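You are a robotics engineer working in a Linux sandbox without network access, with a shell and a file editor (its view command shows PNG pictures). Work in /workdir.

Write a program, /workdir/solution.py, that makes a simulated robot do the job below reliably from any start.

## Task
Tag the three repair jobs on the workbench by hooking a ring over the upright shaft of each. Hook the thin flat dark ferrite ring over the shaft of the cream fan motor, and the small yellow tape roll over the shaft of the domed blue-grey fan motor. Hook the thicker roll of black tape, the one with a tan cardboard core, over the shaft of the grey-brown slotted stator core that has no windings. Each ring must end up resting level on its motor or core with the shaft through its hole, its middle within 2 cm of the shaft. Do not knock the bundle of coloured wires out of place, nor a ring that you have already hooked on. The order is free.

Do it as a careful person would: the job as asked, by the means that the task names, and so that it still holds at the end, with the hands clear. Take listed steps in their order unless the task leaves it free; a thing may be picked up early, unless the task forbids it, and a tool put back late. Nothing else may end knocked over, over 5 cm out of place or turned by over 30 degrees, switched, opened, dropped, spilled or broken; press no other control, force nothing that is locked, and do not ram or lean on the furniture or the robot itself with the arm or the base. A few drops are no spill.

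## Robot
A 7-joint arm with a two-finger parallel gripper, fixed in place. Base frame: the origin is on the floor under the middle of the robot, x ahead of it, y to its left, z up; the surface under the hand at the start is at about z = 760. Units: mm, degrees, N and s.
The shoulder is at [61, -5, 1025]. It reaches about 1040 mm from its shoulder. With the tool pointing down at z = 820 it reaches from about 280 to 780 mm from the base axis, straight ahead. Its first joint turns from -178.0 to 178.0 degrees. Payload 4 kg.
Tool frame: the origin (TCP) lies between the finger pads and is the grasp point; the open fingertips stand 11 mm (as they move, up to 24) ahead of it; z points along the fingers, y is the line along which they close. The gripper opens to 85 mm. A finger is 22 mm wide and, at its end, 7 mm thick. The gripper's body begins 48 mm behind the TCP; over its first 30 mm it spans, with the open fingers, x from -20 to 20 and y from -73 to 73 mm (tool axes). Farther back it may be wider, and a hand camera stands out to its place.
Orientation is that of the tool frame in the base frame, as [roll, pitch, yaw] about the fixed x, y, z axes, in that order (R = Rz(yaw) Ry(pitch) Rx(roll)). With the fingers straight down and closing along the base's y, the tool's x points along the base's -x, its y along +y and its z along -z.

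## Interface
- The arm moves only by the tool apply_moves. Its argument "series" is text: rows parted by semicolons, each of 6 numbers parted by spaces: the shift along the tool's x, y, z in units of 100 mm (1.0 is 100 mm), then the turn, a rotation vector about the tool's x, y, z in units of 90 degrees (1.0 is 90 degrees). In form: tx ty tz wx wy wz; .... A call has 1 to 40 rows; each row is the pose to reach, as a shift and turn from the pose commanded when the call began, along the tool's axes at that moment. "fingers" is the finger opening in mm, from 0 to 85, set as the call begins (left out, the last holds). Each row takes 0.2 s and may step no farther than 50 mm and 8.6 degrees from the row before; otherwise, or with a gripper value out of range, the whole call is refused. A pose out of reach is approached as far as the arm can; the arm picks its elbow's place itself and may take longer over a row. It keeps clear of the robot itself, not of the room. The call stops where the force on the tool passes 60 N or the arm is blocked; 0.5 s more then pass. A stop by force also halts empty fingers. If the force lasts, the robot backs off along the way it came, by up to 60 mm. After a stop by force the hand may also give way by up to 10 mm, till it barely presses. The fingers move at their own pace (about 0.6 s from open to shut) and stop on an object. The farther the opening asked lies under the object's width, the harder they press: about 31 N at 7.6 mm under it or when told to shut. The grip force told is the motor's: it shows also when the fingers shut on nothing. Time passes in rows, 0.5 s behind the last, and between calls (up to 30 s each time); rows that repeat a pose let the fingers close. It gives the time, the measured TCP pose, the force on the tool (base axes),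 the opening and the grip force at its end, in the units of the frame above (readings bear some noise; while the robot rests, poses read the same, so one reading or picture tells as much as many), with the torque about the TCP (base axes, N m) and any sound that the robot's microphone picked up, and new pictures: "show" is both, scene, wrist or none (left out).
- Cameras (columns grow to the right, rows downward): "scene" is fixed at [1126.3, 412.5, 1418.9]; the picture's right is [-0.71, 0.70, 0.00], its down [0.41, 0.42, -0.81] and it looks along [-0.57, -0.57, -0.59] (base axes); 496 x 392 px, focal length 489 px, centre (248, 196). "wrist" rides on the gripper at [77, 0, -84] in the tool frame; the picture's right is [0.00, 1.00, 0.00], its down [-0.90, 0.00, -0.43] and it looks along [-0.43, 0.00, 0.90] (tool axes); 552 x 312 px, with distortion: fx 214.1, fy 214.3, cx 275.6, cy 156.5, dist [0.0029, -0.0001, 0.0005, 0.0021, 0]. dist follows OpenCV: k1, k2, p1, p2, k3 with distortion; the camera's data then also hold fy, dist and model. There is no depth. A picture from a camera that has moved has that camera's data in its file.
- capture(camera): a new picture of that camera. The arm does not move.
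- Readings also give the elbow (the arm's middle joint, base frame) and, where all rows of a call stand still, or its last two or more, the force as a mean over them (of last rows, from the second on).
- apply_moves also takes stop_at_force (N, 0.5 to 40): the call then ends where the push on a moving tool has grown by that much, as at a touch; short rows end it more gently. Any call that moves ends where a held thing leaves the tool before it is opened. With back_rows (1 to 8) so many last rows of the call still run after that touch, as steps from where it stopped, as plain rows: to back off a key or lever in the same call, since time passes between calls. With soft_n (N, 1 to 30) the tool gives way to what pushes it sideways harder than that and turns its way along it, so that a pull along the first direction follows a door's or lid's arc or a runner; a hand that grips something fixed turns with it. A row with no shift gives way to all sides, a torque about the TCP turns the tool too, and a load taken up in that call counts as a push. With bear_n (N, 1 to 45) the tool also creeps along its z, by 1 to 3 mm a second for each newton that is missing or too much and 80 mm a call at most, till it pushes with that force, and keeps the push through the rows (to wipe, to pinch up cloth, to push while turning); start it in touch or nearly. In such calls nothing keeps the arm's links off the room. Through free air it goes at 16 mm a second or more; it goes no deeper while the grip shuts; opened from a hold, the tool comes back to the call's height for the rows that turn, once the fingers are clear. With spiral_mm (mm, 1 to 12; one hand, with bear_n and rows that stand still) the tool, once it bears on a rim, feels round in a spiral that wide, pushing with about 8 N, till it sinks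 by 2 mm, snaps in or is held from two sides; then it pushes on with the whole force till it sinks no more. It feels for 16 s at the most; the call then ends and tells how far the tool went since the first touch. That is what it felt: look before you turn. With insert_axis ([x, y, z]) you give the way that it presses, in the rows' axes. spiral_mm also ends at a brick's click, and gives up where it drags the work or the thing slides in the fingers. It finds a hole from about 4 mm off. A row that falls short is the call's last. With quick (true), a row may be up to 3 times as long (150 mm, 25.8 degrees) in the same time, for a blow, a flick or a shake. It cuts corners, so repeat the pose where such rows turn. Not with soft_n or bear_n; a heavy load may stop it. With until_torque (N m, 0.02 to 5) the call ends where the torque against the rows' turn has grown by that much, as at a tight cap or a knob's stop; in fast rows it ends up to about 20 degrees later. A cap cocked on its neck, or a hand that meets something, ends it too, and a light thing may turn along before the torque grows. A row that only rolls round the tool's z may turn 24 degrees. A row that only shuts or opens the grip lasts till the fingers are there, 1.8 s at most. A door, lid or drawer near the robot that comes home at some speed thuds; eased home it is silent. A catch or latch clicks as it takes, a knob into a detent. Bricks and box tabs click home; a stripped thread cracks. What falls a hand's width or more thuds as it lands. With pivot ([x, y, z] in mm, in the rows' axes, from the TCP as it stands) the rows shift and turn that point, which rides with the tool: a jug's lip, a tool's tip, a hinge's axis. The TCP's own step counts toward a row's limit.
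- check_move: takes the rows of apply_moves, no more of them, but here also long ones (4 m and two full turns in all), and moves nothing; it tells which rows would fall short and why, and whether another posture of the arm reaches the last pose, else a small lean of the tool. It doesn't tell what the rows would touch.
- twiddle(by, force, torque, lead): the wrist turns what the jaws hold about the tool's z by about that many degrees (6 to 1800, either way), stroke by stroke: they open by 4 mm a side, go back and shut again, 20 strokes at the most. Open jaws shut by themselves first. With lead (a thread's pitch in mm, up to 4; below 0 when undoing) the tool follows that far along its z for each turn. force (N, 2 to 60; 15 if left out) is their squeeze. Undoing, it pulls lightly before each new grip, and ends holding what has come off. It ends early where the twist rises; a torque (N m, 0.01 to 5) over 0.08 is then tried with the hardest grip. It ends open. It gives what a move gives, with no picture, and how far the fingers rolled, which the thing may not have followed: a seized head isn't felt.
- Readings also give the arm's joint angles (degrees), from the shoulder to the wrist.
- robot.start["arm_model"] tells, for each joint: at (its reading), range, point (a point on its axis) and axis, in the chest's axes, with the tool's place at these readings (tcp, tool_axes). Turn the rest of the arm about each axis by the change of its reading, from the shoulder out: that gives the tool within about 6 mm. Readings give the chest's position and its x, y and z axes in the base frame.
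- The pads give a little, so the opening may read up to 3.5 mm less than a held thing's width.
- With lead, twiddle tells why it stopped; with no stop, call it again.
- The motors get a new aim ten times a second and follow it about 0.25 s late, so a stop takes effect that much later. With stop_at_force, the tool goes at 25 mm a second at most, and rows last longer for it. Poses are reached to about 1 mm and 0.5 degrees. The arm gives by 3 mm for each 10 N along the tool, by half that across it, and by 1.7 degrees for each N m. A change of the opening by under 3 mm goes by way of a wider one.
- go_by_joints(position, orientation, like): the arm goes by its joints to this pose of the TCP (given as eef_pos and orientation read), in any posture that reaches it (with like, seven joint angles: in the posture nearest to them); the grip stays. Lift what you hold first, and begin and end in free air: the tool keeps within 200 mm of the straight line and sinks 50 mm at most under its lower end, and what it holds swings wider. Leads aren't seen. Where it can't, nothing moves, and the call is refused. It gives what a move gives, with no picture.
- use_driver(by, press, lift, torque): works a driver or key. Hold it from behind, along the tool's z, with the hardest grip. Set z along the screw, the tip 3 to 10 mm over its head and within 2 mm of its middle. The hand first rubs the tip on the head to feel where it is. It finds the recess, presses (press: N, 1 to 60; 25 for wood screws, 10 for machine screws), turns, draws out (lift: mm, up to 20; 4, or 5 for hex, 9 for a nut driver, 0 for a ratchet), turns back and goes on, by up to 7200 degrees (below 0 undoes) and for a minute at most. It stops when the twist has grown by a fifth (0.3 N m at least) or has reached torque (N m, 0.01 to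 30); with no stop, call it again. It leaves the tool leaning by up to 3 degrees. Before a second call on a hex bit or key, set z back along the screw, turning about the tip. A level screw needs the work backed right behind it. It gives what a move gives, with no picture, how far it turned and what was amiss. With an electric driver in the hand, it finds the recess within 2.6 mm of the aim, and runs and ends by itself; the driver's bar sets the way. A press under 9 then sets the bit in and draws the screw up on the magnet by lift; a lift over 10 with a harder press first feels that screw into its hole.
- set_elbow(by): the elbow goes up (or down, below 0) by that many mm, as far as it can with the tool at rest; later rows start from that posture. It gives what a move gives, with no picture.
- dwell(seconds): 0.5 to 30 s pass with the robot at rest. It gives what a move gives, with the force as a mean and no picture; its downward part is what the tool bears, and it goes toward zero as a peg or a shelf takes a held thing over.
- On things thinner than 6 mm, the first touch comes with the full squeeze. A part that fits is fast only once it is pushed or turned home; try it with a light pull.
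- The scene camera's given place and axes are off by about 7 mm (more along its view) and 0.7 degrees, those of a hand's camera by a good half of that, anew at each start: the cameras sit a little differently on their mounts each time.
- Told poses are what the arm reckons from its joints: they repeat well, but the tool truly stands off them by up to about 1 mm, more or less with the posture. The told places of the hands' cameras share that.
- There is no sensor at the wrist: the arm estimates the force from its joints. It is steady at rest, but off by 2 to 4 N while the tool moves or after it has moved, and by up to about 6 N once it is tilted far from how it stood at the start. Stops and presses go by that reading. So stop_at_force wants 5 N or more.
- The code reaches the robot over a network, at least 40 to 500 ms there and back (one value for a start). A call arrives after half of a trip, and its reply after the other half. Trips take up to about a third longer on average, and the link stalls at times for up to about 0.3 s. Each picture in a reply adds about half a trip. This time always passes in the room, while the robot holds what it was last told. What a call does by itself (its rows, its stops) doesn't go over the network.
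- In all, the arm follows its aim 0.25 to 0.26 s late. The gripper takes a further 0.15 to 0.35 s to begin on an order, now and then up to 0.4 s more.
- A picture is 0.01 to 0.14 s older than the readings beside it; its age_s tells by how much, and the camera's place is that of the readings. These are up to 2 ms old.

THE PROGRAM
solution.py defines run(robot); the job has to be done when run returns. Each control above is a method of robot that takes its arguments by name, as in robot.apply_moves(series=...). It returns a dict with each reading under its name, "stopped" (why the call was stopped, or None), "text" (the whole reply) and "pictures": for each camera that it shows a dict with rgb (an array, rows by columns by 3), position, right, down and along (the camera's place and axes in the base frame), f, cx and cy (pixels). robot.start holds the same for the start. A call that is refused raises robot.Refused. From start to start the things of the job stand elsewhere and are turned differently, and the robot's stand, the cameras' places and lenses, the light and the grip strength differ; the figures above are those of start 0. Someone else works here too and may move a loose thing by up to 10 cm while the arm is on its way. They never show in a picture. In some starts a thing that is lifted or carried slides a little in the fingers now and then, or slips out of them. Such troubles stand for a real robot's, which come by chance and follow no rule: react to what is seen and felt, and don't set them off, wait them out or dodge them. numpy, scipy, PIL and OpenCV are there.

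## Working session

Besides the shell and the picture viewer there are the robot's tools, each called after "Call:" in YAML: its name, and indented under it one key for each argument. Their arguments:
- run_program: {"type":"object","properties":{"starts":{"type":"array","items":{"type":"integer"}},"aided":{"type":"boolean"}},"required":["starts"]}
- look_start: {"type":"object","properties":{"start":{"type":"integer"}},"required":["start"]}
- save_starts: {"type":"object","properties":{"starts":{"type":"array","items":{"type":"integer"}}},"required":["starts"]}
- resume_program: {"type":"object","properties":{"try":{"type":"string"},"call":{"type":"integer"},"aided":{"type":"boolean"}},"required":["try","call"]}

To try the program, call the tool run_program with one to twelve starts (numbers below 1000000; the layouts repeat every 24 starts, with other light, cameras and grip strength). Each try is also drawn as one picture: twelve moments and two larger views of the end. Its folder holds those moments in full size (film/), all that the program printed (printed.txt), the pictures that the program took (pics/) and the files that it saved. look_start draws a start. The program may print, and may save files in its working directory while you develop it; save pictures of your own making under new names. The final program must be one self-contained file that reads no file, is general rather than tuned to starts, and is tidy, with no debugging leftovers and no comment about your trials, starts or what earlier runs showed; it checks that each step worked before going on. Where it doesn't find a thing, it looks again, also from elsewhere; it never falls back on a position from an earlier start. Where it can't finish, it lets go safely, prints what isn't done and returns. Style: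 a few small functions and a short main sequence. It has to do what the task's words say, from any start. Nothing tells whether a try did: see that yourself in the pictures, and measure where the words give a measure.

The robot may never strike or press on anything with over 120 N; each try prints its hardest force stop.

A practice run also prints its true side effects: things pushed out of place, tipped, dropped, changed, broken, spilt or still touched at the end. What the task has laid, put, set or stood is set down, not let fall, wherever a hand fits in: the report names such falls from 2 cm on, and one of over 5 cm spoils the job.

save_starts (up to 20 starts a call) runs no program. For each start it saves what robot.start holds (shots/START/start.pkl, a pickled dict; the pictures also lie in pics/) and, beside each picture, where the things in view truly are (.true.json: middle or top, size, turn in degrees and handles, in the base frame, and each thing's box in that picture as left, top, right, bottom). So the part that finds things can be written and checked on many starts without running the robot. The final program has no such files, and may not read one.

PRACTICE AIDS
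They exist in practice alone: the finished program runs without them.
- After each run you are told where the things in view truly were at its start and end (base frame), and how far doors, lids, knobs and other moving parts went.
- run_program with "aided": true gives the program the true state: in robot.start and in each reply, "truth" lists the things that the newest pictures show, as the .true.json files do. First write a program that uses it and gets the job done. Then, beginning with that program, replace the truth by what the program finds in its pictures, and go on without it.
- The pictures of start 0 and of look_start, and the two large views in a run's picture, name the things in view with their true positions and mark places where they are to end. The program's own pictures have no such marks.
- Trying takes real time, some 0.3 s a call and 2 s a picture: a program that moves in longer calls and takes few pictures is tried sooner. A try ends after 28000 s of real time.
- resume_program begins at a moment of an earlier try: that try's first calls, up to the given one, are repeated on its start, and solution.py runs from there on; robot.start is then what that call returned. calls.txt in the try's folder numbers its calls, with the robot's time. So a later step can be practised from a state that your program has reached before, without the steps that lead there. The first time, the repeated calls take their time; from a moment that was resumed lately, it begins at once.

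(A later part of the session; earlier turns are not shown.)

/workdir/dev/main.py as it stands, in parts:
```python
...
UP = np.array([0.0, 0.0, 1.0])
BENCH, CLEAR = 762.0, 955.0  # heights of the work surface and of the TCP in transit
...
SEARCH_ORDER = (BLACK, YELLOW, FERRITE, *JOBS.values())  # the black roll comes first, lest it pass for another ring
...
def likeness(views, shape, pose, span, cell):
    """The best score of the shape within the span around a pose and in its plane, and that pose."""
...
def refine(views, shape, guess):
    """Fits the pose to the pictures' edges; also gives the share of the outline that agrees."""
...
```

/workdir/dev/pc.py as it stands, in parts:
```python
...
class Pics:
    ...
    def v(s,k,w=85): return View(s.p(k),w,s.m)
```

```bash
cd /workdir; cat solution.py
```

```text
"""Hooks three rings over the shafts of two fan motors and a stator core."""
import itertools
from dataclasses import dataclass
from operator import itemgetter

import cv2
import numpy as np
from scipy import ndimage, signal
from scipy.optimize import least_squares
from scipy.spatial.transform import Rotation

UP = np.array([0.0, 0.0, 1.0])
BENCH, CLEAR = 762.0, 955.0  # heights of the work surface and of the TCP in transit
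SHOULDER, UPPER_ARM, FOREARM, WRIST = np.array([60.0, 0.0, 1025.0]), 420.0, 314.0, 309.5
CAMERA = np.array([77.0, 0.0, -84.0])
CAMERA_AXES = Rotation.from_euler("YZ", [-25.5, 90], degrees=True).as_matrix()
FITTINGS = (((60, 96), (-17, 17), (-88, -70)), ((40, 78), (-48, 48), (-135, -120)),
            ((-55, -28), (-18, 18), (-112, -72)))  # boxes on the hand: their spans in the tool's x, y and z
PLAY, SQUEEZE = 10.0, 12.0  # finger opening over and under a ring's width
ROOMY, DOUBT = 8.0, 3.0  # clearance of the hand that is ample, and how well clearances are known
FAINT, SURE = 0.08, 0.7  # likeness that is worth a closer fit, and share of an outline that leaves no doubt

# Places to look from: ahead of and beside the target, turn, tilt and height of the hand.
SURVEY = ((-40, 0, 0, 25, 1050), (-40, 110, -45, 25, 1020), (-150, 60, 20, 38, 1020), (-150, -60, -20, 38, 1020),
          (-40, -110, 45, 25, 1020), (0, 0, 0, 5, 1000), (40, 0, 0, 25, 1000))
CLOSE_UP = tuple((ahead, side, 0, 25, 945) for ahead, side in ((-55, 0), (-55, 35), (-55, -35), (-90, 5), (-20, -5)))


@dataclass(frozen=True)
class Shape:
    """A round thing, placed by a pose: the middle of its top face and two slopes in degrees.

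    Circles are (radius, rise over that face, depth of the dark wall under it: negative if it faces
    in). Bands are (radius, colour) on that face. Seat and shaft are the rises of the place where a
    ring rests and of the shaft's end. Slots is the radius at which the face is slotted.
    """
    name: str
    height: float
    circles: tuple
    bands: tuple
    seat: float = 0
    shaft: float = 0
    slots: float = 0

    @property
    def radius(self):
        return self.circles[0][0]

    @property
    def thin(self):
        return self.height < 12


# Colours are logarithms: green against the picture's mean, red over green, green over blue.
DARK, TAN, OCHRE = (-0.3, 0.01, 0.02), (0.1, 0.10, 0.17), (0.1, 0.16, 0.32)
IVORY, SLATE, BROWN = (0.45, 0.10, 0.23), (0.1, -0.07, 0.02), (-0.1, 0.13, 0.13)
FERRITE = Shape("ferrite ring", 8, ((31.5, 0, 6.5), (13.3, 0, -6.5)), ((18.5, DARK), (26, DARK)))
YELLOW = Shape("yellow tape roll", 30, ((21.5, 0, 0), (16.6, 0, 0)), ((19, OCHRE),))
BLACK = Shape("black tape roll", 19, ((31, 0, 19), (20.4, 0, 0), (17.2, 0, 0)), ((26, DARK), (18.8, TAN)))
CREAM = Shape("cream fan motor", 54, ((78, 0, 0), (47, 22, 0)), ((70, IVORY), (45, IVORY)), seat=48, shaft=81)
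GREY = Shape("blue-grey fan motor", 54, ((83, 0, 0), (66, 3, 0), (51, 19, 0)), ((74, SLATE), (45, SLATE)),
             seat=40, shaft=80)
STATOR = Shape("stator core", 86, ((50, 0, 0),), ((33, BROWN), (47.5, BROWN)), shaft=43, slots=43)
JOBS = {FERRITE: CREAM, YELLOW: GREY, BLACK: STATOR}
SEARCH_ORDER = (BLACK, YELLOW, FERRITE, *JOBS.values())  # the black roll comes first, lest it pass for another ring


class Setback(Exception):
    """A step did not work."""


# ---------------------------------------------------------------- geometry

def heading(azimuth):
    return np.stack([np.cos(np.radians(azimuth)), np.sin(np.radians(azimuth)), 0 * azimuth], -1)


def bearing(point):
    return np.degrees(np.arctan2(point[1] - SHOULDER[1], point[0] - SHOULDER[0]))


def apart(a, b):
    return np.hypot(a[0] - b[0], a[1] - b[1])


def circle(radius, count=48):
    return radius * heading(np.arange(count) * 360 / count)


def sloped(slopes):
    return Rotation.from_rotvec([*slopes, 0], degrees=True)


def lowest_point(ring, pose):
    return pose[2] + sloped(pose[3:]).apply(circle(ring.radius) - ring.height * UP)[:, 2].min()


def lean(azimuth, tilt):
    """Fingers down and tilted toward the azimuth, with the camera on that side."""
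    return Rotation.from_euler("xyz", [180, -tilt, azimuth], degrees=True)


def within_reach(position, rotation):
    """The position, shifted so that the arm is neither stretched out nor has its upper arm upright."""
    wrist = position - rotation.apply([0, 0, WRIST])
    distance, rise = apart(wrist, SHOULDER), wrist[2] - SHOULDER[2]
    nearest = np.sqrt(max((FOREARM + 15) ** 2 - (rise - UPPER_ARM) ** 2, 0))
    farthest = np.sqrt((UPPER_ARM + FOREARM - 9) ** 2 - rise ** 2)
    return position + (np.clip(distance, nearest, farthest) - distance) * heading(bearing(wrist))


def tip_length(opening):
    """How far the fingertips stand ahead of the TCP: they advance as they shut."""
    return np.sqrt(57.15 ** 2 - (opening / 2 - 5) ** 2) - 32.1


def finger_sections(opening):
    """Cross sections (z, half width in x, inner y, outer y) of one finger, from its tip back."""
    tip, y = tip_length(opening), opening / 2
    return np.array([(tip, 11, y, y + 7), (tip - 5, 11, y, y + 7), (tip - 7, 11, y, y + 14),
                     (tip - 34, 11, y, y + 25), (tip - 38, 19, y, y + 27),
                     (tip - 47, 19, y - 6, y + 31), (-85, 19, 5, 68)])


def hand_points(opening):
    """Points on the fingers, the gripper's body and its fittings, in the tool frame."""
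    sections = finger_sections(opening)
    sections = np.vstack([np.linspace(a, b, int((a[0] - b[0]) / 5) + 2) for a, b in zip(sections, sections[1:])])
    fingers = [(x, side * y, z) for z, half, inner, outer in sections for side in (-1, 1)
               for x in np.linspace(-half, half, 4) for y in np.linspace(inner, outer, 3)]
    body = [circle(39 if z > -140 else 50, 24) + z * UP for z in range(-80, -200, -12)]
    fittings = [list(itertools.product(*(np.linspace(a, b, (b - a) // 10 + 2) for a, b in box))) for box in FITTINGS]
    return np.vstack([fingers, *body, *fittings])


def hand_pose(pose, azimuth, tilt, opening, depth):
    """The hand's pose that has the fingertips' lower corners so deep under the middle of a ring."""
    rotation = sloped(pose[3:]) * lean(azimuth, tilt)
    corner = pose[:3] - sloped(pose[3:]).apply(4 * heading(azimuth) + depth * UP)
    return corner - rotation.apply([-11, 0, tip_length(opening)]), rotation


# ---------------------------------------------------------------- pictures

class View:
    """One picture without its lens distortion, and the geometry that ties it to the base frame."""

    def __init__(self, picture, opening=None, mount=np.zeros(6)):
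        self.position = np.array(picture["position"])
        self.told = np.column_stack([picture["right"], picture["down"], picture["along"]])
        self.lens = np.array([[picture["f"], 0, picture["cx"] - 0.5],
                              [0, picture.get("fy", picture["f"]), picture["cy"] - 0.5], [0, 0, 1]])
        maps = cv2.initUndistortRectifyMap(self.lens, np.array(picture.get("dist", np.zeros(5)), float), None,
                                           self.lens, picture["rgb"].shape[1::-1], cv2.CV_32FC1)
        self.rgb = cv2.remap(picture["rgb"], *maps, cv2.INTER_CUBIC, borderMode=cv2.BORDER_REPLICATE)
        self.correct(mount)
        self.tone = np.log(cv2.GaussianBlur(self.rgb.astype(np.float32), (0, 0), 0.7) + 20)
        if opening is not None:
            self.hide_fingers(opening)
        self.tone -= np.nanmean(self.tone)

    def correct(self, mount):
        """Applies the camera's shift (mm) and turn (degrees) on its mount."""
        self.origin = self.position + self.told @ mount[:3]
        self.to_image = self.lens @ (self.told @ Rotation.from_rotvec(mount[3:], degrees=True).as_matrix()).T
        self.to_ray = np.linalg.inv(self.to_image)

    def pixels(self, points):
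        scaled = (points - self.origin) @ self.to_image.T
        return scaled[..., :2] / np.maximum(scaled[..., 2:], 1)

    def rays(self, pixels):
        return pixels @ self.to_ray[:, :2].T + self.to_ray[:, 2]

    def read(self, pixels):
        """The tones at a grid of pixels; NaN where they are out of sight."""
        return cv2.remap(self.tone, pixels.astype(np.float32), None, cv2.INTER_LINEAR, borderValue=(np.nan,) * 4)

    def warp(self, to_ray, size):
        """The tones on a grid whose (column, row, 1) the matrix turns into rays from this camera."""
        return cv2.warpPerspective(self.tone, self.to_image @ to_ray, size, borderValue=(np.nan,) * 4,
                                   flags=cv2.INTER_LINEAR | cv2.WARP_INVERSE_MAP)

    def hide(self, points):
        """Blanks out what the hull of these points covers."""
        mask = np.zeros(self.tone.shape[:2], np.uint8)
        cv2.fillConvexPoly(mask, cv2.convexHull(self.pixels(points).round().astype(np.int32)), 1)
        self.tone[cv2.dilate(mask, np.ones((5, 5))) > 0] = np.nan

    def hide_fingers(self, opening):
        sections = finger_sections(opening)
        for side, pair in itertools.product((-1, 1), zip(sections, sections[1:])):
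            corners = np.array([(x, side * y, z) for z, half, *ys in pair for x in (-half, half) for y in ys])
            self.hide(self.position + (corners - CAMERA) @ CAMERA_AXES @ self.told.T)


def calibrate(views):
    """The hand camera's error on its mount, from features that several views share."""
    sift, features, pairs = cv2.SIFT_create(contrastThreshold=0.02, enable_precise_upscale=True), [], []
    for view in views:
        grey = cv2.cvtColor(view.rgb, cv2.COLOR_RGB2GRAY)
        keys, codes = sift.detectAndCompute(grey, np.isfinite(view.tone[..., 0]).astype(np.uint8))
        if len(keys) > 8:
            features.append((view, np.array([key.pt for key in keys]), codes))
    for (a, at_a, codes_a), (b, at_b, codes_b) in itertools.combinations(features, 2):
        links = np.array([(best.queryIdx, best.trainIdx) for best, other in
                          cv2.BFMatcher().knnMatch(codes_a, codes_b, k=2) if best.distance < 0.7 * other.distance])
        if len(links) > 8 and np.linalg.norm(a.origin - b.origin) > 25:
            pairs.append((a, b, at_a[links[:, 0]], at_b[links[:, 1]]))

    def misses(mount):
        for view in views:
            view.correct(mount)
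        out = [mount[:3] / 8, mount[3:] / 0.8]
        for a, b, at_a, at_b in pairs:
            normal, ray = np.cross(b.origin - a.origin, a.rays(at_a)), b.rays(at_b)
            out.append((normal * ray).sum(1) / np.linalg.norm(normal @ b.to_ray[:, :2], axis=1))
        return np.concatenate(out)

    mount = least_squares(misses, np.zeros(6), loss="cauchy", f_scale=0.5).x
    misses(mount)
    return mount


# ---------------------------------------------------------------- finding round things

def grain(image):
    """The direction of edges, as complex numbers of twice the angle."""
    dy, dx = np.gradient(image, axis=(0, 1))
    return ((dx + 1j * dy) ** 2).sum(-1) * (1 / ((dx * dx + dy * dy).sum(-1) + 0.008))


def colour_match(image, colour):
    red, green, blue = np.moveaxis(image, -1, 0)
    return np.exp(-0.5 * (((green - colour[0]) / 0.5) ** 2 + ((red - green - colour[1]) / 0.09) ** 2
                          + ((green - blue - colour[2]) / 0.11) ** 2))


def likeness(views, shape, pose, span, cell):
    """The best score of the shape within the span around a pose and in its plane, and that pose."""
    axes, rim = sloped(pose[3:]).as_matrix().T, int(shape.radius / cell) + 4
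    half = int(span / cell) + rim
    across, corner = cell * axes[:2].T, pose[:3] - half * cell * (axes[0] + axes[1])
    x, y = np.meshgrid(*[np.arange(-rim, rim + 1) * cell] * 2)

    def around(images, radius, waves=0):
        mean = np.nansum(images, 0) / np.maximum(np.isfinite(images).sum(0), len(images) / 2)
        band = np.exp(-0.5 * ((np.hypot(x, y) - radius) / (0.7 * cell)) ** 2)
        return signal.correlate(mean, band / band.sum() * np.exp(1j * waves * np.arctan2(y, x)), "valid", "fft")

    flats = {rise: [view.warp(np.c_[across, corner + rise * axes[2] - view.origin], (2 * half + 1,) * 2)
                    for view in views] for rise in {rise for _, rise, _ in shape.circles}}
    grains = {rise: [grain(flat) for flat in flats[rise]] for rise in flats}
    edges = [around(grains[rise], radius, 2).real for radius, rise, _ in shape.circles]
    if shape.slots:
        edges.append(around(np.abs(grains[0]), shape.slots).real ** 2)
    colours = [around([colour_match(flat, colour) for flat in flats[0]], radius).real for radius, colour in shape.bands]
    score = np.prod([np.prod(np.maximum(cues, 0), 0) ** (1 / len(cues)) for cues in (edges, colours)], 0)
    row, column = np.unravel_index(score.argmax(), score.shape)
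    return score[row, column], np.r_[corner + across @ (column + rim, row + rim), pose[3:]]


def outline(view, shape, pose):
    """Pixels along the shape's edges as this view would see them, and the edges' normals."""
    outward, axis = sloped(pose[3:]).apply(circle(1)), sloped(pose[3:]).apply(UP)
    points = []
    for radius, rise, wall in shape.circles:
        rim = pose[:3] + radius * outward + rise * axis
        wall_shows = wall * ((view.origin - rim) * outward).sum(1, keepdims=True) > 0
        points.append(rim - abs(wall) * wall_shows * axis)
    pixels = view.pixels(np.array(points))
    normals = (view.pixels(points + np.cross(axis, outward)) - pixels)[..., ::-1] * [1, -1]
    return pixels.reshape(-1, 2), (normals / np.linalg.norm(normals, axis=-1, keepdims=True)).reshape(-1, 2)


def nearest_edges(view, pixels, normals, window):
    """The picture's edges next to these pixels, and their weights: NaN where out of sight."""
    steps = np.arange(-6, 6.01, 0.2)
    profile = view.read(pixels[:, None] + steps[:, None] * normals[:, None])
    profile = np.exp(profile - np.nan_to_num(profile).mean(1, keepdims=True))
    strength = np.linalg.norm(ndimage.gaussian_filter1d(profile, 2, axis=1, order=1), axis=2)
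    known = np.nan_to_num(strength)
    peaks = known * (known == ndimage.maximum_filter1d(known, 5, axis=1))
    best = (peaks * np.exp(-0.5 * (steps / window) ** 2)).argmax(1)
    weights = np.minimum(peaks[np.arange(len(best)), best] / 0.024, 1) + 0 * strength[:, len(steps) // 2]
    return pixels + steps[best, None] * normals, normals, weights


def refine(views, shape, guess):
    """Fits the pose to the pictures' edges; also gives the share of the outline that agrees."""
    pose, stiffness = guess, np.array([0.01, 0.01, 0.05] + [50 if shape.shaft else len(views)] * 2)
    for window in (2.5, 1.5, 1.0):
        at, normals, weights = map(np.concatenate, zip(*[
            nearest_edges(view, *outline(view, shape, pose), window) for view in views]))
        seen = np.isfinite(weights)

        def misses(trial):
            return ((np.vstack([outline(view, shape, trial)[0] for view in views]) - at) * normals).sum(1)[seen]

        pose = least_squares(lambda trial: np.r_[weights[seen] * np.arcsinh(misses(trial) / 0.4),
< truncated lines 301-445 >
...      path = -np.linspace(0, length, 6)[:, None] * heading(azimuth)
        room, tilt = max((min(space.hand_clearance(hand, position + shift, rotation, 15) for shift in path), tilt)
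                         for tilt in (20, 25, 30) for position, rotation in [hand_pose(pose, azimuth, tilt, 0, 4.5)])
        room = min(room, space.clearance(pose[:3] - 3 * UP + circle(ring.radius) + path[1:, None]) + DOUBT)
        if room > DOUBT:
            merit = plan_grip(space, ring, pose + np.r_[path[-1], 0, 0], placings)[0]
            options.append((min(merit, room) + 0.1 * (merit + min(room, 2 * ROOMY)), azimuth, tilt, length))
    return max(options)


def seat_pose(points, ring, post, place):
    """Where the ring is to lie: around the shaft, but shunning what stands close beside it."""
    pose = place + np.r_[(post.seat + ring.height) * UP, 0, 0]
    away = place[:2] - points[points[:, 2] > place[2] + post.seat + 15, :2]
    distance = np.linalg.norm(away, axis=1)
    away = away[(distance > 16) & (distance < ring.radius + 12)]
    if len(away) > 250:
        pose[:2] += 3.5 * away.mean(0) / np.linalg.norm(away.mean(0))
    return pose


# ---------------------------------------------------------------- the arm

class Arm:
    """The robot's moves in the base frame, and its newest readings."""

    def __init__(self, robot):
        self.robot, self.mount = robot, None
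        self.update(robot.start)

    def update(self, reply):
        self.reply, self.position = reply, np.array(reply["eef_pos"], float)
        self.rotation = Rotation.from_euler("xyz", reply["orientation"], degrees=True)

    def order(self, control, **arguments):
        try:
            self.update(control(**arguments))
        except self.robot.Refused as refusal:
            raise Setback(refusal) from refusal

    def face(self, point):
        """Takes up an elbow-up posture toward the point, with the camera on the far side."""
        self.rise(CLEAR + 100)
        azimuth = float(bearing(point))
        self.order(self.robot.go_by_joints, position=(SHOULDER + 560 * heading(azimuth) + 40 * UP).tolist(),
                   orientation=[180, -25, azimuth], like=[azimuth, 30, 0, 60, 0, 65, 0])

    def glide(self, position, rotation=None, step=40, hold=1, **options):
        """Moves toward a pose as directly as the arm's reach allows, until it is there or is stopped."""
        back = self.rotation.inv()
        shift = position - self.position
        turn = np.zeros(3) if rotation is None else (back * rotation).as_rotvec(degrees=True)
        count = min(int(max(np.linalg.norm(shift) / step, np.linalg.norm(turn) / 6)) + 1, 40 - hold)
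        rows = []
        for share in np.minimum(np.arange(1, count + hold + 1) / count, 1):
            turned = self.rotation * Rotation.from_rotvec(share * turn, degrees=True)
            goal = within_reach(self.position + share * shift, turned)
            rows.append(" ".join(f"{n:.5f}" for n in (*back.apply(goal - self.position) / 100, *share * turn / 90)))
        self.order(self.robot.apply_moves, series="; ".join(rows), **options)
        arrived = np.linalg.norm(goal - self.position) < 10 and (turned.inv() * self.rotation).magnitude() < 0.07
        if not (arrived or self.reply["stopped"]):
            raise Setback("the arm fell short of its aim")

    def move(self, position, rotation=None, **options):
        self.glide(position, rotation, **options)
        if self.reply["stopped"]:
            raise Setback(self.reply["stopped"])

    def lower(self, position, rotation, step):
        """Feels its way down to a pose, and gives the height that is left where it meets something."""
        self.glide(position, rotation, step=step, stop_at_force=6)
        return self.position[2] - position[2]

    def rise(self, height=CLEAR):
        if self.position[2] < height - 20:
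            self.move(np.r_[self.position[:2], height], step=20)

    def travel(self, position, rotation, height=CLEAR, **options):
        """Goes up, and across to the spot over a position."""
        self.rise(height)
        self.move(within_reach(np.r_[position[:2], height], rotation), rotation, step=30, **options)

    def set_fingers(self, opening):
        self.move(self.position, hold=4, fingers=opening)

    def holds(self, ring):
        return abs(self.reply["gripper_width"] - 2 * ring.radius + 1) < 4 and self.reply["grip_force"] > 8

    def look(self, position, rotation, **options):
        self.move(within_reach(position, rotation), rotation, step=30, hold=2, show="wrist", **options)
        return View(self.reply["pictures"]["wrist"], self.reply["gripper_width"],
                    np.zeros(6) if self.mount is None else self.mount)

    def look_around(self, point, spots):
        self.rise()
        azimuth = bearing(point)
        return [self.look(np.r_[point[:2], height] + ahead * heading(azimuth) + side * heading(azimuth + 90),
                          lean(azimuth + turn, tilt), fingers=85) for ahead, side, turn, tilt, height in spots]


# ---------------------------------------------------------------- knowing where things are

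class Bench:
    """Where the motors, the core and the rings were last seen."""

    def __init__(self, arm):
        self.arm, self.places = arm, {}
        scene = View(arm.reply["pictures"]["scene"])
        aim = scene.origin + scene.told[:, 2] * (BENCH - scene.origin[2]) / scene.told[2, 2]
        self.middle = np.median([likeness([scene], post, np.r_[aim[:2], BENCH + post.height, 0, 0], 600, 3.0)[1][:3]
                                 for post in JOBS.values()], 0)

    def other_rings(self, shape):
        return [self.places[ring] for ring in JOBS if ring in self.places and ring is not shape and not shape.shaft]

    def survey(self, wanted):
        """Looks over the bench from above, and farther afield until the wanted thing is found."""
        for ahead, side in ((-30, 0), (-60, 220), (-60, -220), (-220, 0)):
            centre = self.middle + ahead * heading(bearing(self.middle)) + side * heading(bearing(self.middle) + 90)
            views = self.arm.look_around(centre, SURVEY)
            if self.arm.mount is None:
                self.arm.mount = calibrate(views)
            for shape in [shape for shape in SEARCH_ORDER if shape not in self.places]:
                if (pose := find_lying(views, shape, centre, 350, self.other_rings(shape))) is not None:
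                    self.places[shape] = pose
            if wanted in self.places:
                return
        raise Setback(f"the {wanted.name} is nowhere to be seen")

    def inspect(self, shape, spots=CLOSE_UP):
        """Measures a thing's pose from right above it, following it if it has moved; gives the views."""
        for _ in range(4):
            if shape not in self.places:
                self.survey(shape)
            last = self.places.pop(shape)
            views = self.arm.look_around(last, spots)
            pose = find(views, shape, last, 20, least=SURE)
            if pose is None:
                pose = find_lying(views, shape, last, 150, self.other_rings(shape))
            if pose is None and shape in JOBS:
                pose = find_leaning(views, shape, last, 110, self.other_rings(shape))
            if pose is not None:
                self.places[shape] = pose
                if apart(pose, last) < 25:
                    return views
        raise Setback(f"the {shape.name} could not be measured")

    def is_hooked(self, ring):
        """Whether the ring is seen to rest level on its seat, around the shaft."""
        post = JOBS[ring]
        if {ring, post} <= self.places.keys() and apart(self.places[ring], self.places[post]) > 60:
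            return False
        views, place = self.inspect(post, CLOSE_UP[1:3]), self.places[post]
        seat = place + np.r_[(post.seat + ring.height) * UP, 0, 0]
        pose = find(views, ring, seat, 20, (-4, 4))
        if pose is None:
            return False
        self.places[ring] = pose
        return apart(pose, place) < 12 and abs(pose[2] - seat[2]) < 8 and np.hypot(*pose[3:]) < 12


# ---------------------------------------------------------------- handling the rings

def approach(arm, ring, pose, azimuth, tilt, opening, depth):
    """Brings the fingertips down at a ring after a last look at it; gives its pose as then seen."""
    position, rotation = hand_pose(pose, azimuth, tilt, opening, depth)
    arm.travel(position, rotation, fingers=2 * ring.radius + PLAY)
    above = within_reach(position + 70 * UP, rotation)
    seen = find([arm.look(above, rotation)], ring, pose, 10)
    if seen is None or apart(seen, pose) > 5:
        raise Setback(f"the {ring.name} has moved")
    pose = np.r_[seen[:2], pose[2:]]
    position, rotation = hand_pose(pose, azimuth, tilt, opening, depth)
    arm.set_fingers(opening)
    if arm.lower(position + 10 * UP, rotation, step=5) > 5 or arm.lower(position, rotation, step=1.5) > 7:
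        raise Setback(f"the fingers met something over the {ring.name}")
    return pose


def drag(arm, ring, pose, azimuth, tilt, length):
    """Slides a ring back with the corner of the shut fingers in its hole; gives its new pose."""
    approach(arm, ring, pose, azimuth, tilt, 0, 4.5)
    way = -length * heading(azimuth)
    arm.glide(arm.position + way - 4 * heading(azimuth), step=4, stop_at_force=8)
    arm.move(arm.position + 3 * heading(azimuth) + 15 * UP)
    return pose + np.r_[way, 0, 0]


def pick(arm, ring, pose, azimuth, tilt):
    """Takes a ring by its outside, a thin one after touching its support; gives it in the tool frame."""
    width = 2 * ring.radius
    pose = approach(arm, ring, pose, azimuth, tilt, width + PLAY, grip_depth(ring) + (4 if ring.thin else 1))
    advance = arm.rotation.apply([0, 0, tip_length(width) - tip_length(width + PLAY)])
    arm.move(arm.position - advance + 0.8 * UP)
    arm.set_fingers(width - SQUEEZE)
    if not arm.holds(ring):
        raise Setback(f"the fingers missed the {ring.name}")
    return arm.rotation.inv().apply(pose[:3] - arm.position) * [1, 0, 1]


def sight(arm, view, ring, held, post, place):
    """From one picture: the held ring's place in the tool frame, and how far the post is off its place."""
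    pose = find([view], ring, np.r_[arm.position + arm.rotation.apply(held), 0, 0], 16, (-8, -3, 2))
    if pose is None or np.hypot(*pose[3:]) > 16:
        raise Setback(f"the {ring.name} has slipped in the fingers")
    view.hide(pose[:3] + np.vstack([circle(ring.radius + 1), circle(ring.radius + 1) - ring.height * UP]))
    share, seen = refine([view], post, place)
    if share < 0.5 or apart(seen, place) > 5:
        raise Setback(f"the {post.name} has moved")
    return arm.rotation.inv().apply(pose[:3] - arm.position), np.r_[(seen - place)[:2], 0]


def feel_down(arm, ring, position, rotation):
    """Lowers the held ring to its seat, trying a little to the side wherever it catches."""
    for nudge in (np.zeros(3), *circle(2.5, 6), np.zeros(3), *circle(4.5, 8), np.zeros(3)):
        arm.move(np.r_[(position + nudge)[:2], arm.position[2] + 4], rotation)
        left = arm.lower(position + nudge - 8 * UP, rotation, step=2.5) - 8
        if not arm.holds(ring):
            raise Setback(f"the {ring.name} has slipped from the fingers")
        if left < 11:
            return
    raise Setback(f"the {ring.name} does not go down over the shaft")


def put_on_shaft(arm, ring, held, post, place, seat, rotation):
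    """Carries the ring over the shaft, takes aim and sets it on its seat."""
    hover = np.r_[seat[:2], place[2] + post.shaft + ring.height + 12] - rotation.apply(held)
    arm.travel(hover, rotation, height=hover[2] + 20)
    held, error = sight(arm, arm.look(hover, rotation), ring, held, post, place)
    feel_down(arm, ring, seat[:3] + error - rotation.apply(held), rotation)


def let_go(arm, ring):
    arm.set_fingers(2 * ring.radius + PLAY)
    arm.rise()


def put_back(arm, position, rotation):
    """Sets the held ring down where it was taken."""
    arm.travel(position, rotation, height=CLEAR + 15)
    arm.move(position + 40 * UP, rotation, step=20)
    arm.lower(position - 3 * UP, rotation, step=2.5)


def make_room(arm, bench, ring, placings, post_points):
    """Finds a grip on the ring with room for the hand, pulling the ring into the open if need be."""
    for _ in range(3):
        points, pose = np.vstack([surface(bench.inspect(ring)), post_points]), bench.places[ring]
        if np.hypot(*pose[3:]) < 10:
            pose[3:] = 0
        space = Space(points, ring, pose, bench.places)
        merit, azimuth, tilt = plan_grip(space, ring, pose, placings)
        if merit < ROOMY - 3 and pose[2] - ring.height < BENCH + 5:
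            better, *pull = plan_drag(space, ring, pose, placings)
            if better > merit + 2:
                bench.places[ring] = drag(arm, ring, pose, *pull)
                continue
        if merit > -DOUBT:
            return pose, azimuth, tilt
    raise Setback(f"there is no room to take the {ring.name}")


def hook(arm, bench, ring):
    """Takes one ring and sets it over its shaft."""
    post = JOBS[ring]
    points, place = surface(bench.inspect(post)), bench.places[post]
    seat = seat_pose(points, ring, post, place)
    space = Space(points, ring, seat, bench.places)
    placings = plan_placings(space, ring, post, seat)
    pose, azimuth, tilt = make_room(arm, bench, ring, placings, points[apart(points.T, place) < post.radius - 10])
    held = pick(arm, ring, pose, azimuth, tilt)
    taken_at = arm.position, arm.rotation
    try:
        put_on_shaft(arm, ring, held, post, place, seat, lean(*placings[tilt][1:]))
    except Setback:
        if arm.holds(ring):
            put_back(arm, *taken_at)
        raise
    finally:
        bench.places[ring] = np.r_[arm.position + arm.rotation.apply(held), 0, 0]
        let_go(arm, ring)


def attempt(step, *arguments):
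    """The step's result, or False after a setback."""
    try:
        return step(*arguments)
    except Setback as setback:
        print(f"Setback: {setback}")
        return False


def hook_and_check(arm, bench, ring):
    """Tries a few times, each time from a fresh posture, until the ring is seen on its shaft or is lost."""
    for _ in range(4):
        attempt(hook, arm, bench, ring)
        if attempt(bench.is_hooked, ring):
            return
        attempt(arm.face, bench.middle)
        if ring not in bench.places:
            return


def run(robot):
    arm = Arm(robot)
    bench = Bench(arm)
    attempt(arm.face, bench.middle)
    undone = list(JOBS)
    for _ in range(3):
        for ring in undone:
            hook_and_check(arm, bench, ring)
        undone = [ring for ring in reversed(JOBS) if not attempt(bench.is_hooked, ring)]
        if not undone:
            break
    attempt(arm.rise, CLEAR + 100)
    for ring in undone:
        print(f"Not done: the {ring.name} is not on the {JOBS[ring].name}.")
```

```bash
cd /workdir; sed -n 298,446p solution.py; cat dev/pc.py; cat dev/lg.py | head -60
```

```text
            return ((np.vstack([outline(view, shape, trial)[0] for view in views]) - at) * normals).sum(1)[seen]

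        pose = least_squares(lambda trial: np.r_[weights[seen] * np.arcsinh(misses(trial) / 0.4),
                                                 stiffness * (trial - guess)],
                             pose, loss="soft_l1", xtol=1e-5, ftol=1e-3).x
    return ((abs(misses(pose)) < 1) * weights[seen]).sum() / max(seen.sum(), len(seen) / 3), pose


def match(views, shape, planes, span, others=()):
    """The (share, pose) of the shape's best likeness in any of these planes, away from other things."""
    guesses = [likeness(views, shape, plane, span, 2.0) for plane in planes]
    score, guess = max((guess for guess in guesses if all(apart(guess[1], other) > 35 for other in others)),
                       key=itemgetter(0), default=(0, None))
    return refine(views, shape, guess) if score > FAINT else (0, None)


def find(views, shape, near, span, rises=(0,), others=(), least=0.5):
    """The shape's pose within the span around a pose, or so much higher; None if too little of it agrees."""
    share, pose = match(views, shape, [near + np.r_[rise * UP, 0, 0] for rise in rises], span, others)
    return pose if share > least else None


def find_lying(views, shape, near, span, others):
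    """Looks for the shape on the bench, and for a ring also on top of other things."""
    near = np.r_[near[:2], BENCH + shape.height, 0, 0]
    if shape.shaft:
        return find(views, shape, near, span)
    pose = find(views, shape, near, span, (0, 9), others, least=SURE)
    return find(views, shape, near, span, range(0, 130, 9), others, least=SURE) if pose is None else pose


def find_leaning(views, ring, near, span, others):
    """Looks for a ring that leans on something, in stacks of planes of many slopes."""
    fits = []
    for slopes in np.vstack([circle(24, 6), circle(48, 12), circle(66, 12)])[:, :2]:
        normal = sloped(slopes).apply(UP)
        depth = span * np.hypot(*normal[:2]) + 60 * normal[2]
        planes = [np.r_[np.r_[near[:2], BENCH + 60] + rise * normal, slopes] for rise in np.arange(-depth, depth, 8)]
        fits.append(match(views, ring, planes, span, others))
    share, pose = max(fits, key=itemgetter(0))
    return pose if share > SURE else None


# ---------------------------------------------------------------- free space

def smooth_costs(costs, tone):
    """Adds to each pixel's cost for each height those of its neighbours; jumps are cheap at edges."""
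    total = np.zeros_like(costs)
    for axis, way in itertools.product((0, 1), (1, -1)):
        lines, sums, tones = (np.moveaxis(array, axis, 0)[::way] for array in (costs, total, tone))
        jumps = 0.1 + 1.2 * np.exp(-abs(np.diff(tones, axis=0, prepend=tones[:1])).sum(2, keepdims=True) / 0.15)
        path = lines[0]
        for line, line_sum, jump in zip(lines, sums, jumps):
            path = path - path.min(1, keepdims=True)
            path = line + np.minimum(np.minimum(path, cv2.erode(path, np.ones((1, 3))) + 0.03), jump)
            line_sum += path
    return total


def surface(views):
    """The points that the first view shows, by stereo with the others."""
    (first, *others), levels = views, np.arange(BENCH - 5, BENCH + 145, 2.5)
    size = first.tone.shape[1::-1]

    def cost(view, level):
        parallax = np.eye(3) + np.outer(first.origin - view.origin, UP) / (level - first.origin[2])
        gap = view.warp(parallax @ first.to_ray, size) - first.tone
        gap -= cv2.blur(np.clip(np.nan_to_num(gap), -0.08, 0.08), (25, 25))
        return cv2.blur(np.minimum(np.nan_to_num(abs(gap) @ np.ones(3, np.float32), nan=0.15), 0.2), (3, 3))

    costs = np.stack([np.sort([cost(view, level) for view in others], 0)[:-1].mean(0) for level in levels], -1)
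    costs[..., levels > BENCH + 4] += 0.01
    best = cv2.filterSpeckles(smooth_costs(costs, np.nan_to_num(first.tone)).argmin(2).astype(np.int16), 0, 80, 2)[0]
    rays = first.rays(np.indices(size).T)
    points = first.origin + rays * ((levels[best] - first.origin[2]) / rays[..., 2])[..., None]
    witnesses = sum(np.isfinite(view.read(view.pixels(points))[..., 0]) for view in others)
    return points[(witnesses > 2) & np.isfinite(first.tone[..., 0])]


class Space:
    """The room around a ring that lies, or is to lie, at a pose."""
    CELL, SIZE = 2.0, (180, 180, 110)

    def __init__(self, points, ring, pose, places):
        self.corner = np.r_[pose[:2] - self.CELL * self.SIZE[0] / 2, BENCH]
        cells = ((points - self.corner)[:, :2] / self.CELL).round().astype(int)
        inside = ((cells >= 0) & (cells < self.SIZE[:2])).all(1)
        heights, grid = np.zeros(self.SIZE[:2]), np.indices(self.SIZE[:2]) * self.CELL + self.corner[:2, None, None]
        np.maximum.at(heights, tuple(cells[inside].T), points[inside, 2])
        heights = ndimage.grey_opening(ndimage.grey_closing(heights, 3), 2)
        heights[apart(grid, pose) < ring.radius + 2 + ring.height / 4] = 0
        for post in places.keys() & JOBS.values():
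            for radius, rise, _ in (*post.circles, (8, post.shaft, 0)):
                heights = np.maximum(heights, (apart(grid, places[post]) < radius) * (places[post][2] + rise))
        heights[heights < lowest_point(ring, pose) + 7] = 0
        free = heights[..., None] < BENCH + np.arange(self.SIZE[2]) * self.CELL
        outside, inside = (ndimage.distance_transform_edt(cells, self.CELL) for cells in (free, ~free))
        self.distance = np.where(free, outside - self.CELL / 2, self.CELL / 2 - inside)

    def clearance(self, points):
        cells = (points.reshape(-1, 3) - self.corner) / self.CELL
        return ndimage.map_coordinates(self.distance, cells.T, order=1, mode="nearest").min()

    def hand_clearance(self, hand, position, rotation, straight):
        """The clearance on the way down to a pose whose last stretch is straight down; -inf if too far."""
        if apart(position, within_reach(position + straight * UP, rotation)) > 0.5:
            return -np.inf
        path = np.array([within_reach(position + rise * UP, rotation) for rise in (0, 20, 50, 100)])
        return self.clearance(rotation.apply(hand) + path[:, None])


def grip_depth(ring):
    return min(ring.height - 1, 12)


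def best_azimuths(space, ring, pose, straight):
    """For each tilt of the hand, the (merit, azimuth) with which it best comes down around the ring."""
    hand, best = hand_points(2 * ring.radius + PLAY), {}
    for tilt, turn in itertools.product(range(10, 41, 5), range(-100, 101, 5)):
        azimuth = bearing(pose) + turn
        position, rotation = hand_pose(pose, azimuth, tilt, 2 * ring.radius, grip_depth(ring))
        room = space.hand_clearance(hand, position, rotation, straight)
        _, roll, pitch = np.degrees(np.arcsin(rotation.as_matrix()[2]))
        merit = min(room, ROOMY) + 0.1 * min(room, 2 * ROOMY) - abs(turn) / 100 - abs(pitch + 75) / 20 - abs(roll) / 4
        best[tilt] = max(best.get(tilt, (-np.inf, 0)), (merit, azimuth))
    return best


def plan_placings(space, ring, post, seat):
    """For each tilt of the grip, the hand's (merit, azimuth, tilt) at the shaft: a thin ring may go on aslant."""
    best = best_azimuths(space, ring, seat, straight=post.shaft - post.seat + 10)
    return {tilt: max((best[tilt + slant][0] - slant / 2, best[tilt + slant][1], tilt + slant)
                      for slant in (0, 5 * ring.thin) if tilt + slant in best) for tilt in best}


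def plan_grip(space, ring, pose, placings):
    """The (merit, azimuth, tilt) of the best grip whose tilt also suits the shaft."""
    picks = best_azimuths(space, ring, pose, straight=15)
    merits = {tilt: (picks[tilt][0], placings[tilt][0]) for tilt in picks}
    tilt = max(merits, key=lambda tilt: min(merits[tilt]) + 0.1 * sum(merits[tilt]))
    return *picks[tilt], tilt


def plan_drag(space, ring, pose, placings):
    """The (merit, azimuth, tilt, length) of the best pull that brings a hemmed-in ring into the open."""
    hand, options = hand_points(0), [(-np.inf, 0, 0, 0)]
    for azimuth, length in itertools.product(bearing(pose) + np.arange(-50, 51, 10), (35, 50, 65)):
        path = -np.linspace(0, length, 6)[:, None] * heading(azimuth)
        room, tilt = max((min(space.hand_clearance(hand, position + shift, rotation, 15) for shift in path), tilt)
from lg import *
import json,glob
class Pics:
    def __init__(s,run):
        s.dir=f'/workdir/runs/{run}/pics/'; s.ks=[int(f.split('/')[-1][:3]) for f in sorted(glob.glob(s.dir+'*_wrist.png'))][1:]
        s.m=np.zeros(6); s.m=calibrate([s.v(k) for k in s.ks[:7]])
    def p(s,k): return {**json.load(open(s.dir+f'{k:03d}_wrist.json')),'rgb':cv2.imread(s.dir+f'{k:03d}_wrist.png')[:,:,::-1].copy()}
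    def v(s,k,w=85): return View(s.p(k),w,s.m)
import sys,pickle; sys.path.insert(0,'/workdir/dev'); sys.path.insert(0,'/workdir')
from solution import *; import solution as S
np.set_printoptions(suppress=True,precision=2,linewidth=200)
class Log:
    def __init__(s,run):
        s.d=pickle.load(open(f'/workdir/runs/{run}/log.pkl','rb')); s.c=[None]+[c[2] for c in s.d['calls']]
        s.m=np.array([n for n in s.d['notes'] if ' mount ' in n][0].split('[')[1].strip(']').split(),float)
    def v(s,k): return View(s.c[k]['pictures']['wrist'],s.c[k]['gripper_width'],s.m)
    def vs(s,k,n): return [s.v(i) for i in range(k-n+1,k+1)]
    def crop(s,k,p,h=60,f=3):
        v=s.v(k); x,y=v.pixels(np.array(p[:3],float)); im=cv2.getRectSubPix(v.rgb[:,:,::-1].copy(),(2*h,2*h),(x,y)); im=cv2.resize(im,None,fx=f,fy=f,interpolation=cv2.INTER_CUBIC)
        return cv2.putText(im,str(k),(3,14),0,.5,(0,255,255))
def sheet(ims,cols,name='/workdir/v/a.png'):
    ims=ims+[0*ims[0]]*(-len(ims)%cols); cv2.imwrite(name,np.vstack([np.hstack(ims[i:i+cols]) for i in range(0,len(ims),cols)]))
```

View /workdir/runs/025_start55/film.png

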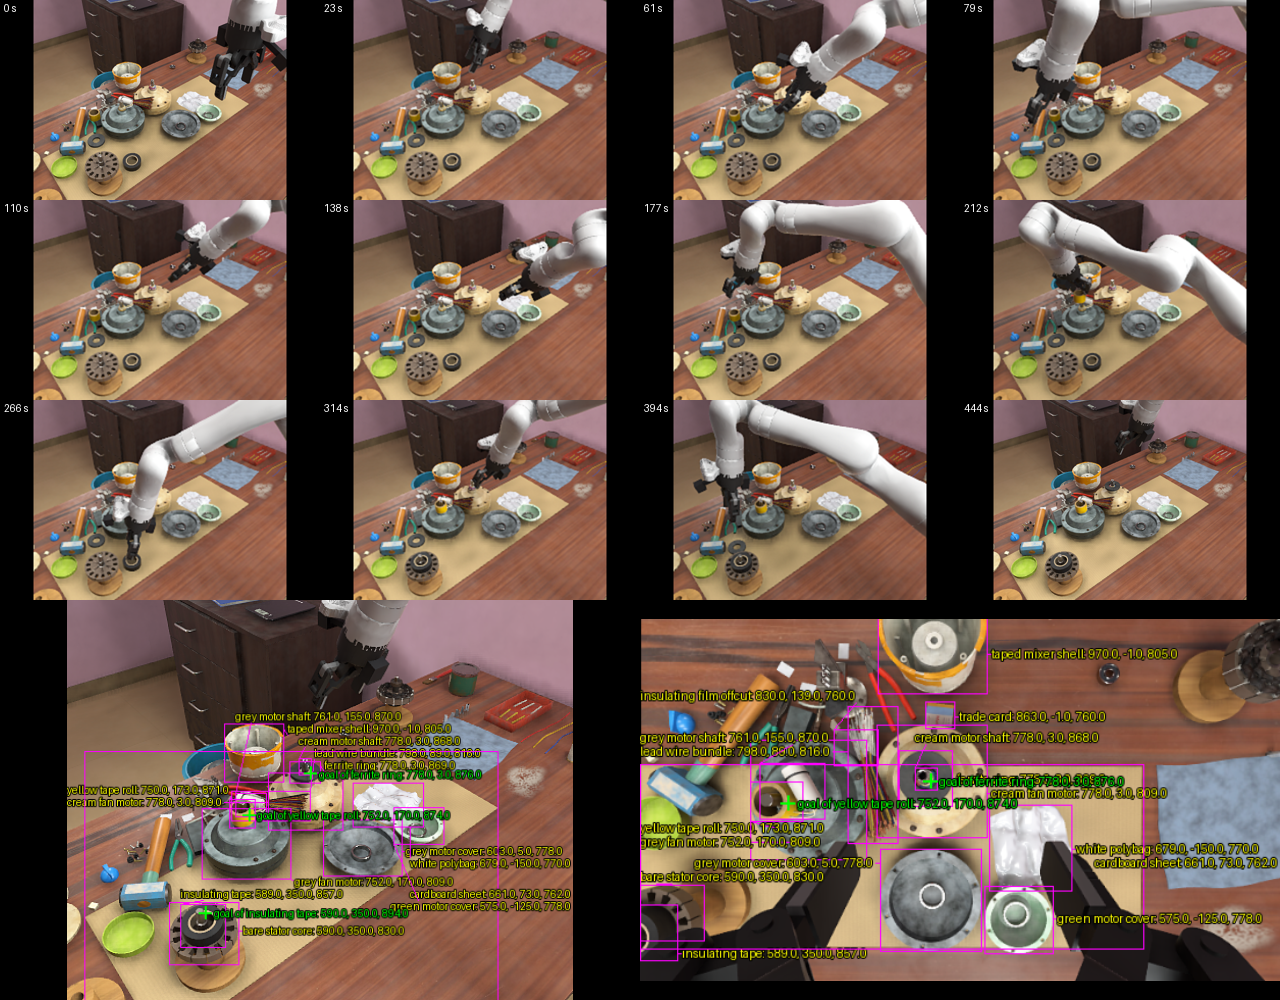

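```bash
cd /workdir/dev; cat > t55.py <<'E'
from pc import *
P=Pics('025_start55'); print(P.m)
ks=P.ks; print(ks[:60])
groups=[ks[0:7],ks[12:19],ks[19:26],ks[26:33],ks[33:40]]
for g in groups:
    vs=[P.v(k) for k in g]; print(g)
    c=np.r_[720,150.,0]
    pl={}
    for sh in SEARCH_ORDER[:3]:
        near=np.r_[c[:2],BENCH+sh.height,0,0]
        for r in (0,9):
            sc,gs=likeness(vs,sh,near+np.r_[r*UP,0,0],350,2.0)
            print('  ',sh.name,r,round(sc,3),gs,refine(vs,sh,gs))
E
python3 t55.py
```

```text
[ 3.92  1.91  4.83 -0.22  0.29 -0.02]
[3, 4, 5, 7, 8, 10, 11, 12, 14, 15, 16, 17, 19, 21, 22, 24, 25, 27, 28, 30, 32, 33, 35, 36, 38, 39, 40, 42, 43, 45, 46, 48, 49, 50, 52, 53, 54, 56, 57, 58, 60, 61, 65, 66, 68, 69, 70, 71, 73, 74, 75, 76, 79, 88, 99, 100, 101, 102, 103, 105]
[3, 4, 5, 7, 8, 10, 11]
   black tape roll 0 0.33 [588. 246. 781.   0.   0.] (np.float64(0.9985215847308819), array([587.5 , 246.63, 781.7 ,   0.02,  -0.04]))
   black tape roll 9 0.287 [592. 244. 790.   0.   0.] (np.float64(0.9985249592707708), array([587.49, 246.62, 781.69,   0.02,  -0.04]))
   yellow tape roll 0 0.291 [864. 238. 792.   0.   0.] (np.float64(0.995253164556962), array([859.49, 235.31, 801.92,   0.52,   0.02]))
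   yellow tape roll 9 0.37 [860. 236. 801.   0.   0.] (np.float64(0.995253164556962), array([859.49, 235.3 , 801.94,   0.45,   0.02]))
   ferrite ring 0 0.276 [590. 248. 770.   0.   0.] (np.float64(0.6029130395595318), array([587.8 , 247.38, 768.96,   0.04,  -3.06]))
   ferrite ring 9 0.28 [590. 248. 779.   0.   0.] (np.float64(0.6017201375618255), array([588.67, 246.43, 777.16,   0.1 ,   0.54]))
[19, 21, 22, 24, 25, 27, 28]
   black tape roll 0 0.328 [588. 246. 781.   0.   0.] (np.float64(0.9967173416083135), array([587.55, 246.69, 781.58,   0.04,  -0.02]))
   black tape roll 9 0.287 [592. 244. 790.   0.   0.] (np.float64(0.996722070196104), array([587.56, 246.69, 781.59,   0.03,  -0.03]))
   yellow tape roll 0 0.297 [864. 238. 792.   0.   0.] (np.float64(0.9968304278922345), array([859.63, 235.37, 801.74,   0.27,  -0.02]))
   yellow tape roll 9 0.376 [860. 236. 801.   0.   0.] (np.float64(0.9968304278922345), array([859.65, 235.39, 801.7 ,   0.27,  -0.02]))
   ferrite ring 0 0.273 [590. 248. 770.   0.   0.] (np.float64(0.6600693755396335), array([587.71, 247.68, 767.4 ,   0.07,  -7.74]))
   ferrite ring 9 0.277 [590. 248. 779.   0.   0.] (np.float64(0.6151552268927046), array([588.6 , 246.55, 777.07,   0.09,   1.54]))
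[30, 32, 33, 35, 36, 38, 39]
   black tape roll 0 0.33 [588. 246. 781.   0.   0.] (np.float64(0.9792487388835742), array([587.76, 246.6 , 781.95,   0.08,  -0.07]))
   black tape roll 9 0.283 [590. 250. 790.   0.   0.] (np.float64(0.9783655283402424), array([587.77, 246.61, 781.95,   0.09,  -0.06]))
   yellow tape roll 0 0.27 [864. 232. 792.   0.   0.] (np.float64(0.9799503750271268), array([859.42, 235.26, 802.31,   0.55,   0.16]))
   yellow tape roll 9 0.328 [860. 236. 801.   0.   0.] (np.float64(0.9816657172309028), array([859.42, 235.26, 802.3 ,   0.65,   0.15]))
   ferrite ring 0 0.274 [592. 246. 770.   0.   0.] (np.float64(0.5255304800497519), array([593.24, 246.59, 773.3 ,   0.  ,  -0.06]))
   ferrite ring 9 0.276 [586. 248. 779.   0.   0.] (np.float64(0.6914651309742647), array([588.36, 247.65, 779.09,  -6.1 ,   2.86]))
[40, 42, 43, 45, 46, 48, 49]
   black tape roll 0 0.163 [588. 248. 781.   0.   0.] (np.float32(0.9670582), array([587.46, 246.41, 782.07,  -0.06,   0.03]))
   black tape roll 9 0.14 [590. 240. 790.   0.   0.] (np.float32(0.967054), array([587.48, 246.38, 782.09,  -0.06,   0.03]))
   yellow tape roll 0 0.337 [862. 244. 792.   0.   0.] (np.float64(0.9597468730831934), array([859.39, 235.32, 801.95,   0.8 ,   0.14]))
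   yellow tape roll 9 0.424 [860. 236. 801.   0.   0.] (np.float64(0.9618236447168775), array([859.38, 235.32, 801.94,   0.75,   0.15]))
   ferrite ring 0 0.114 [584. 254. 770.   0.   0.] (np.float32(0.48070621), array([587.  , 248.97, 771.12,   0.06,   0.05]))
   ferrite ring 9 0.126 [586. 246. 779.   0.   0.] (np.float32(0.57928646), array([589.  , 241.9 , 783.74,   2.33,   0.06]))
[50, 52, 53, 54, 56, 57, 58]
   black tape roll 0 0.374 [588. 246. 781.   0.   0.] (np.float64(0.9964949079939315), array([587.64, 246.76, 781.31,   0.02,  -0.  ]))
   black tape roll 9 0.333 [586. 244. 790.   0.   0.] (np.float64(0.996497046362769), array([587.62, 246.74, 781.35,   0.02,  -0.01]))
   yellow tape roll 0 0.122 [870. 240. 792.   0.   0.] (np.float32(0.79910713), array([860.06, 235.92, 801.44,   0.07,   0.01]))
   yellow tape roll 9 0.127 [860. 236. 801.   0.   0.] (np.float32(0.79910713), array([859.99, 235.91, 801.49,   0.06,   0.01]))
   ferrite ring 0 0.327 [588. 246. 770.   0.   0.] (np.float64(0.7013803349520865), array([587.55, 245.14, 778.54,   8.67,  -0.04]))
   ferrite ring 9 0.343 [588. 244. 779.   0.   0.] (np.float64(0.6940326056811744), array([587.54, 245.22, 778.84,   7.78,  -0.05]))
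```

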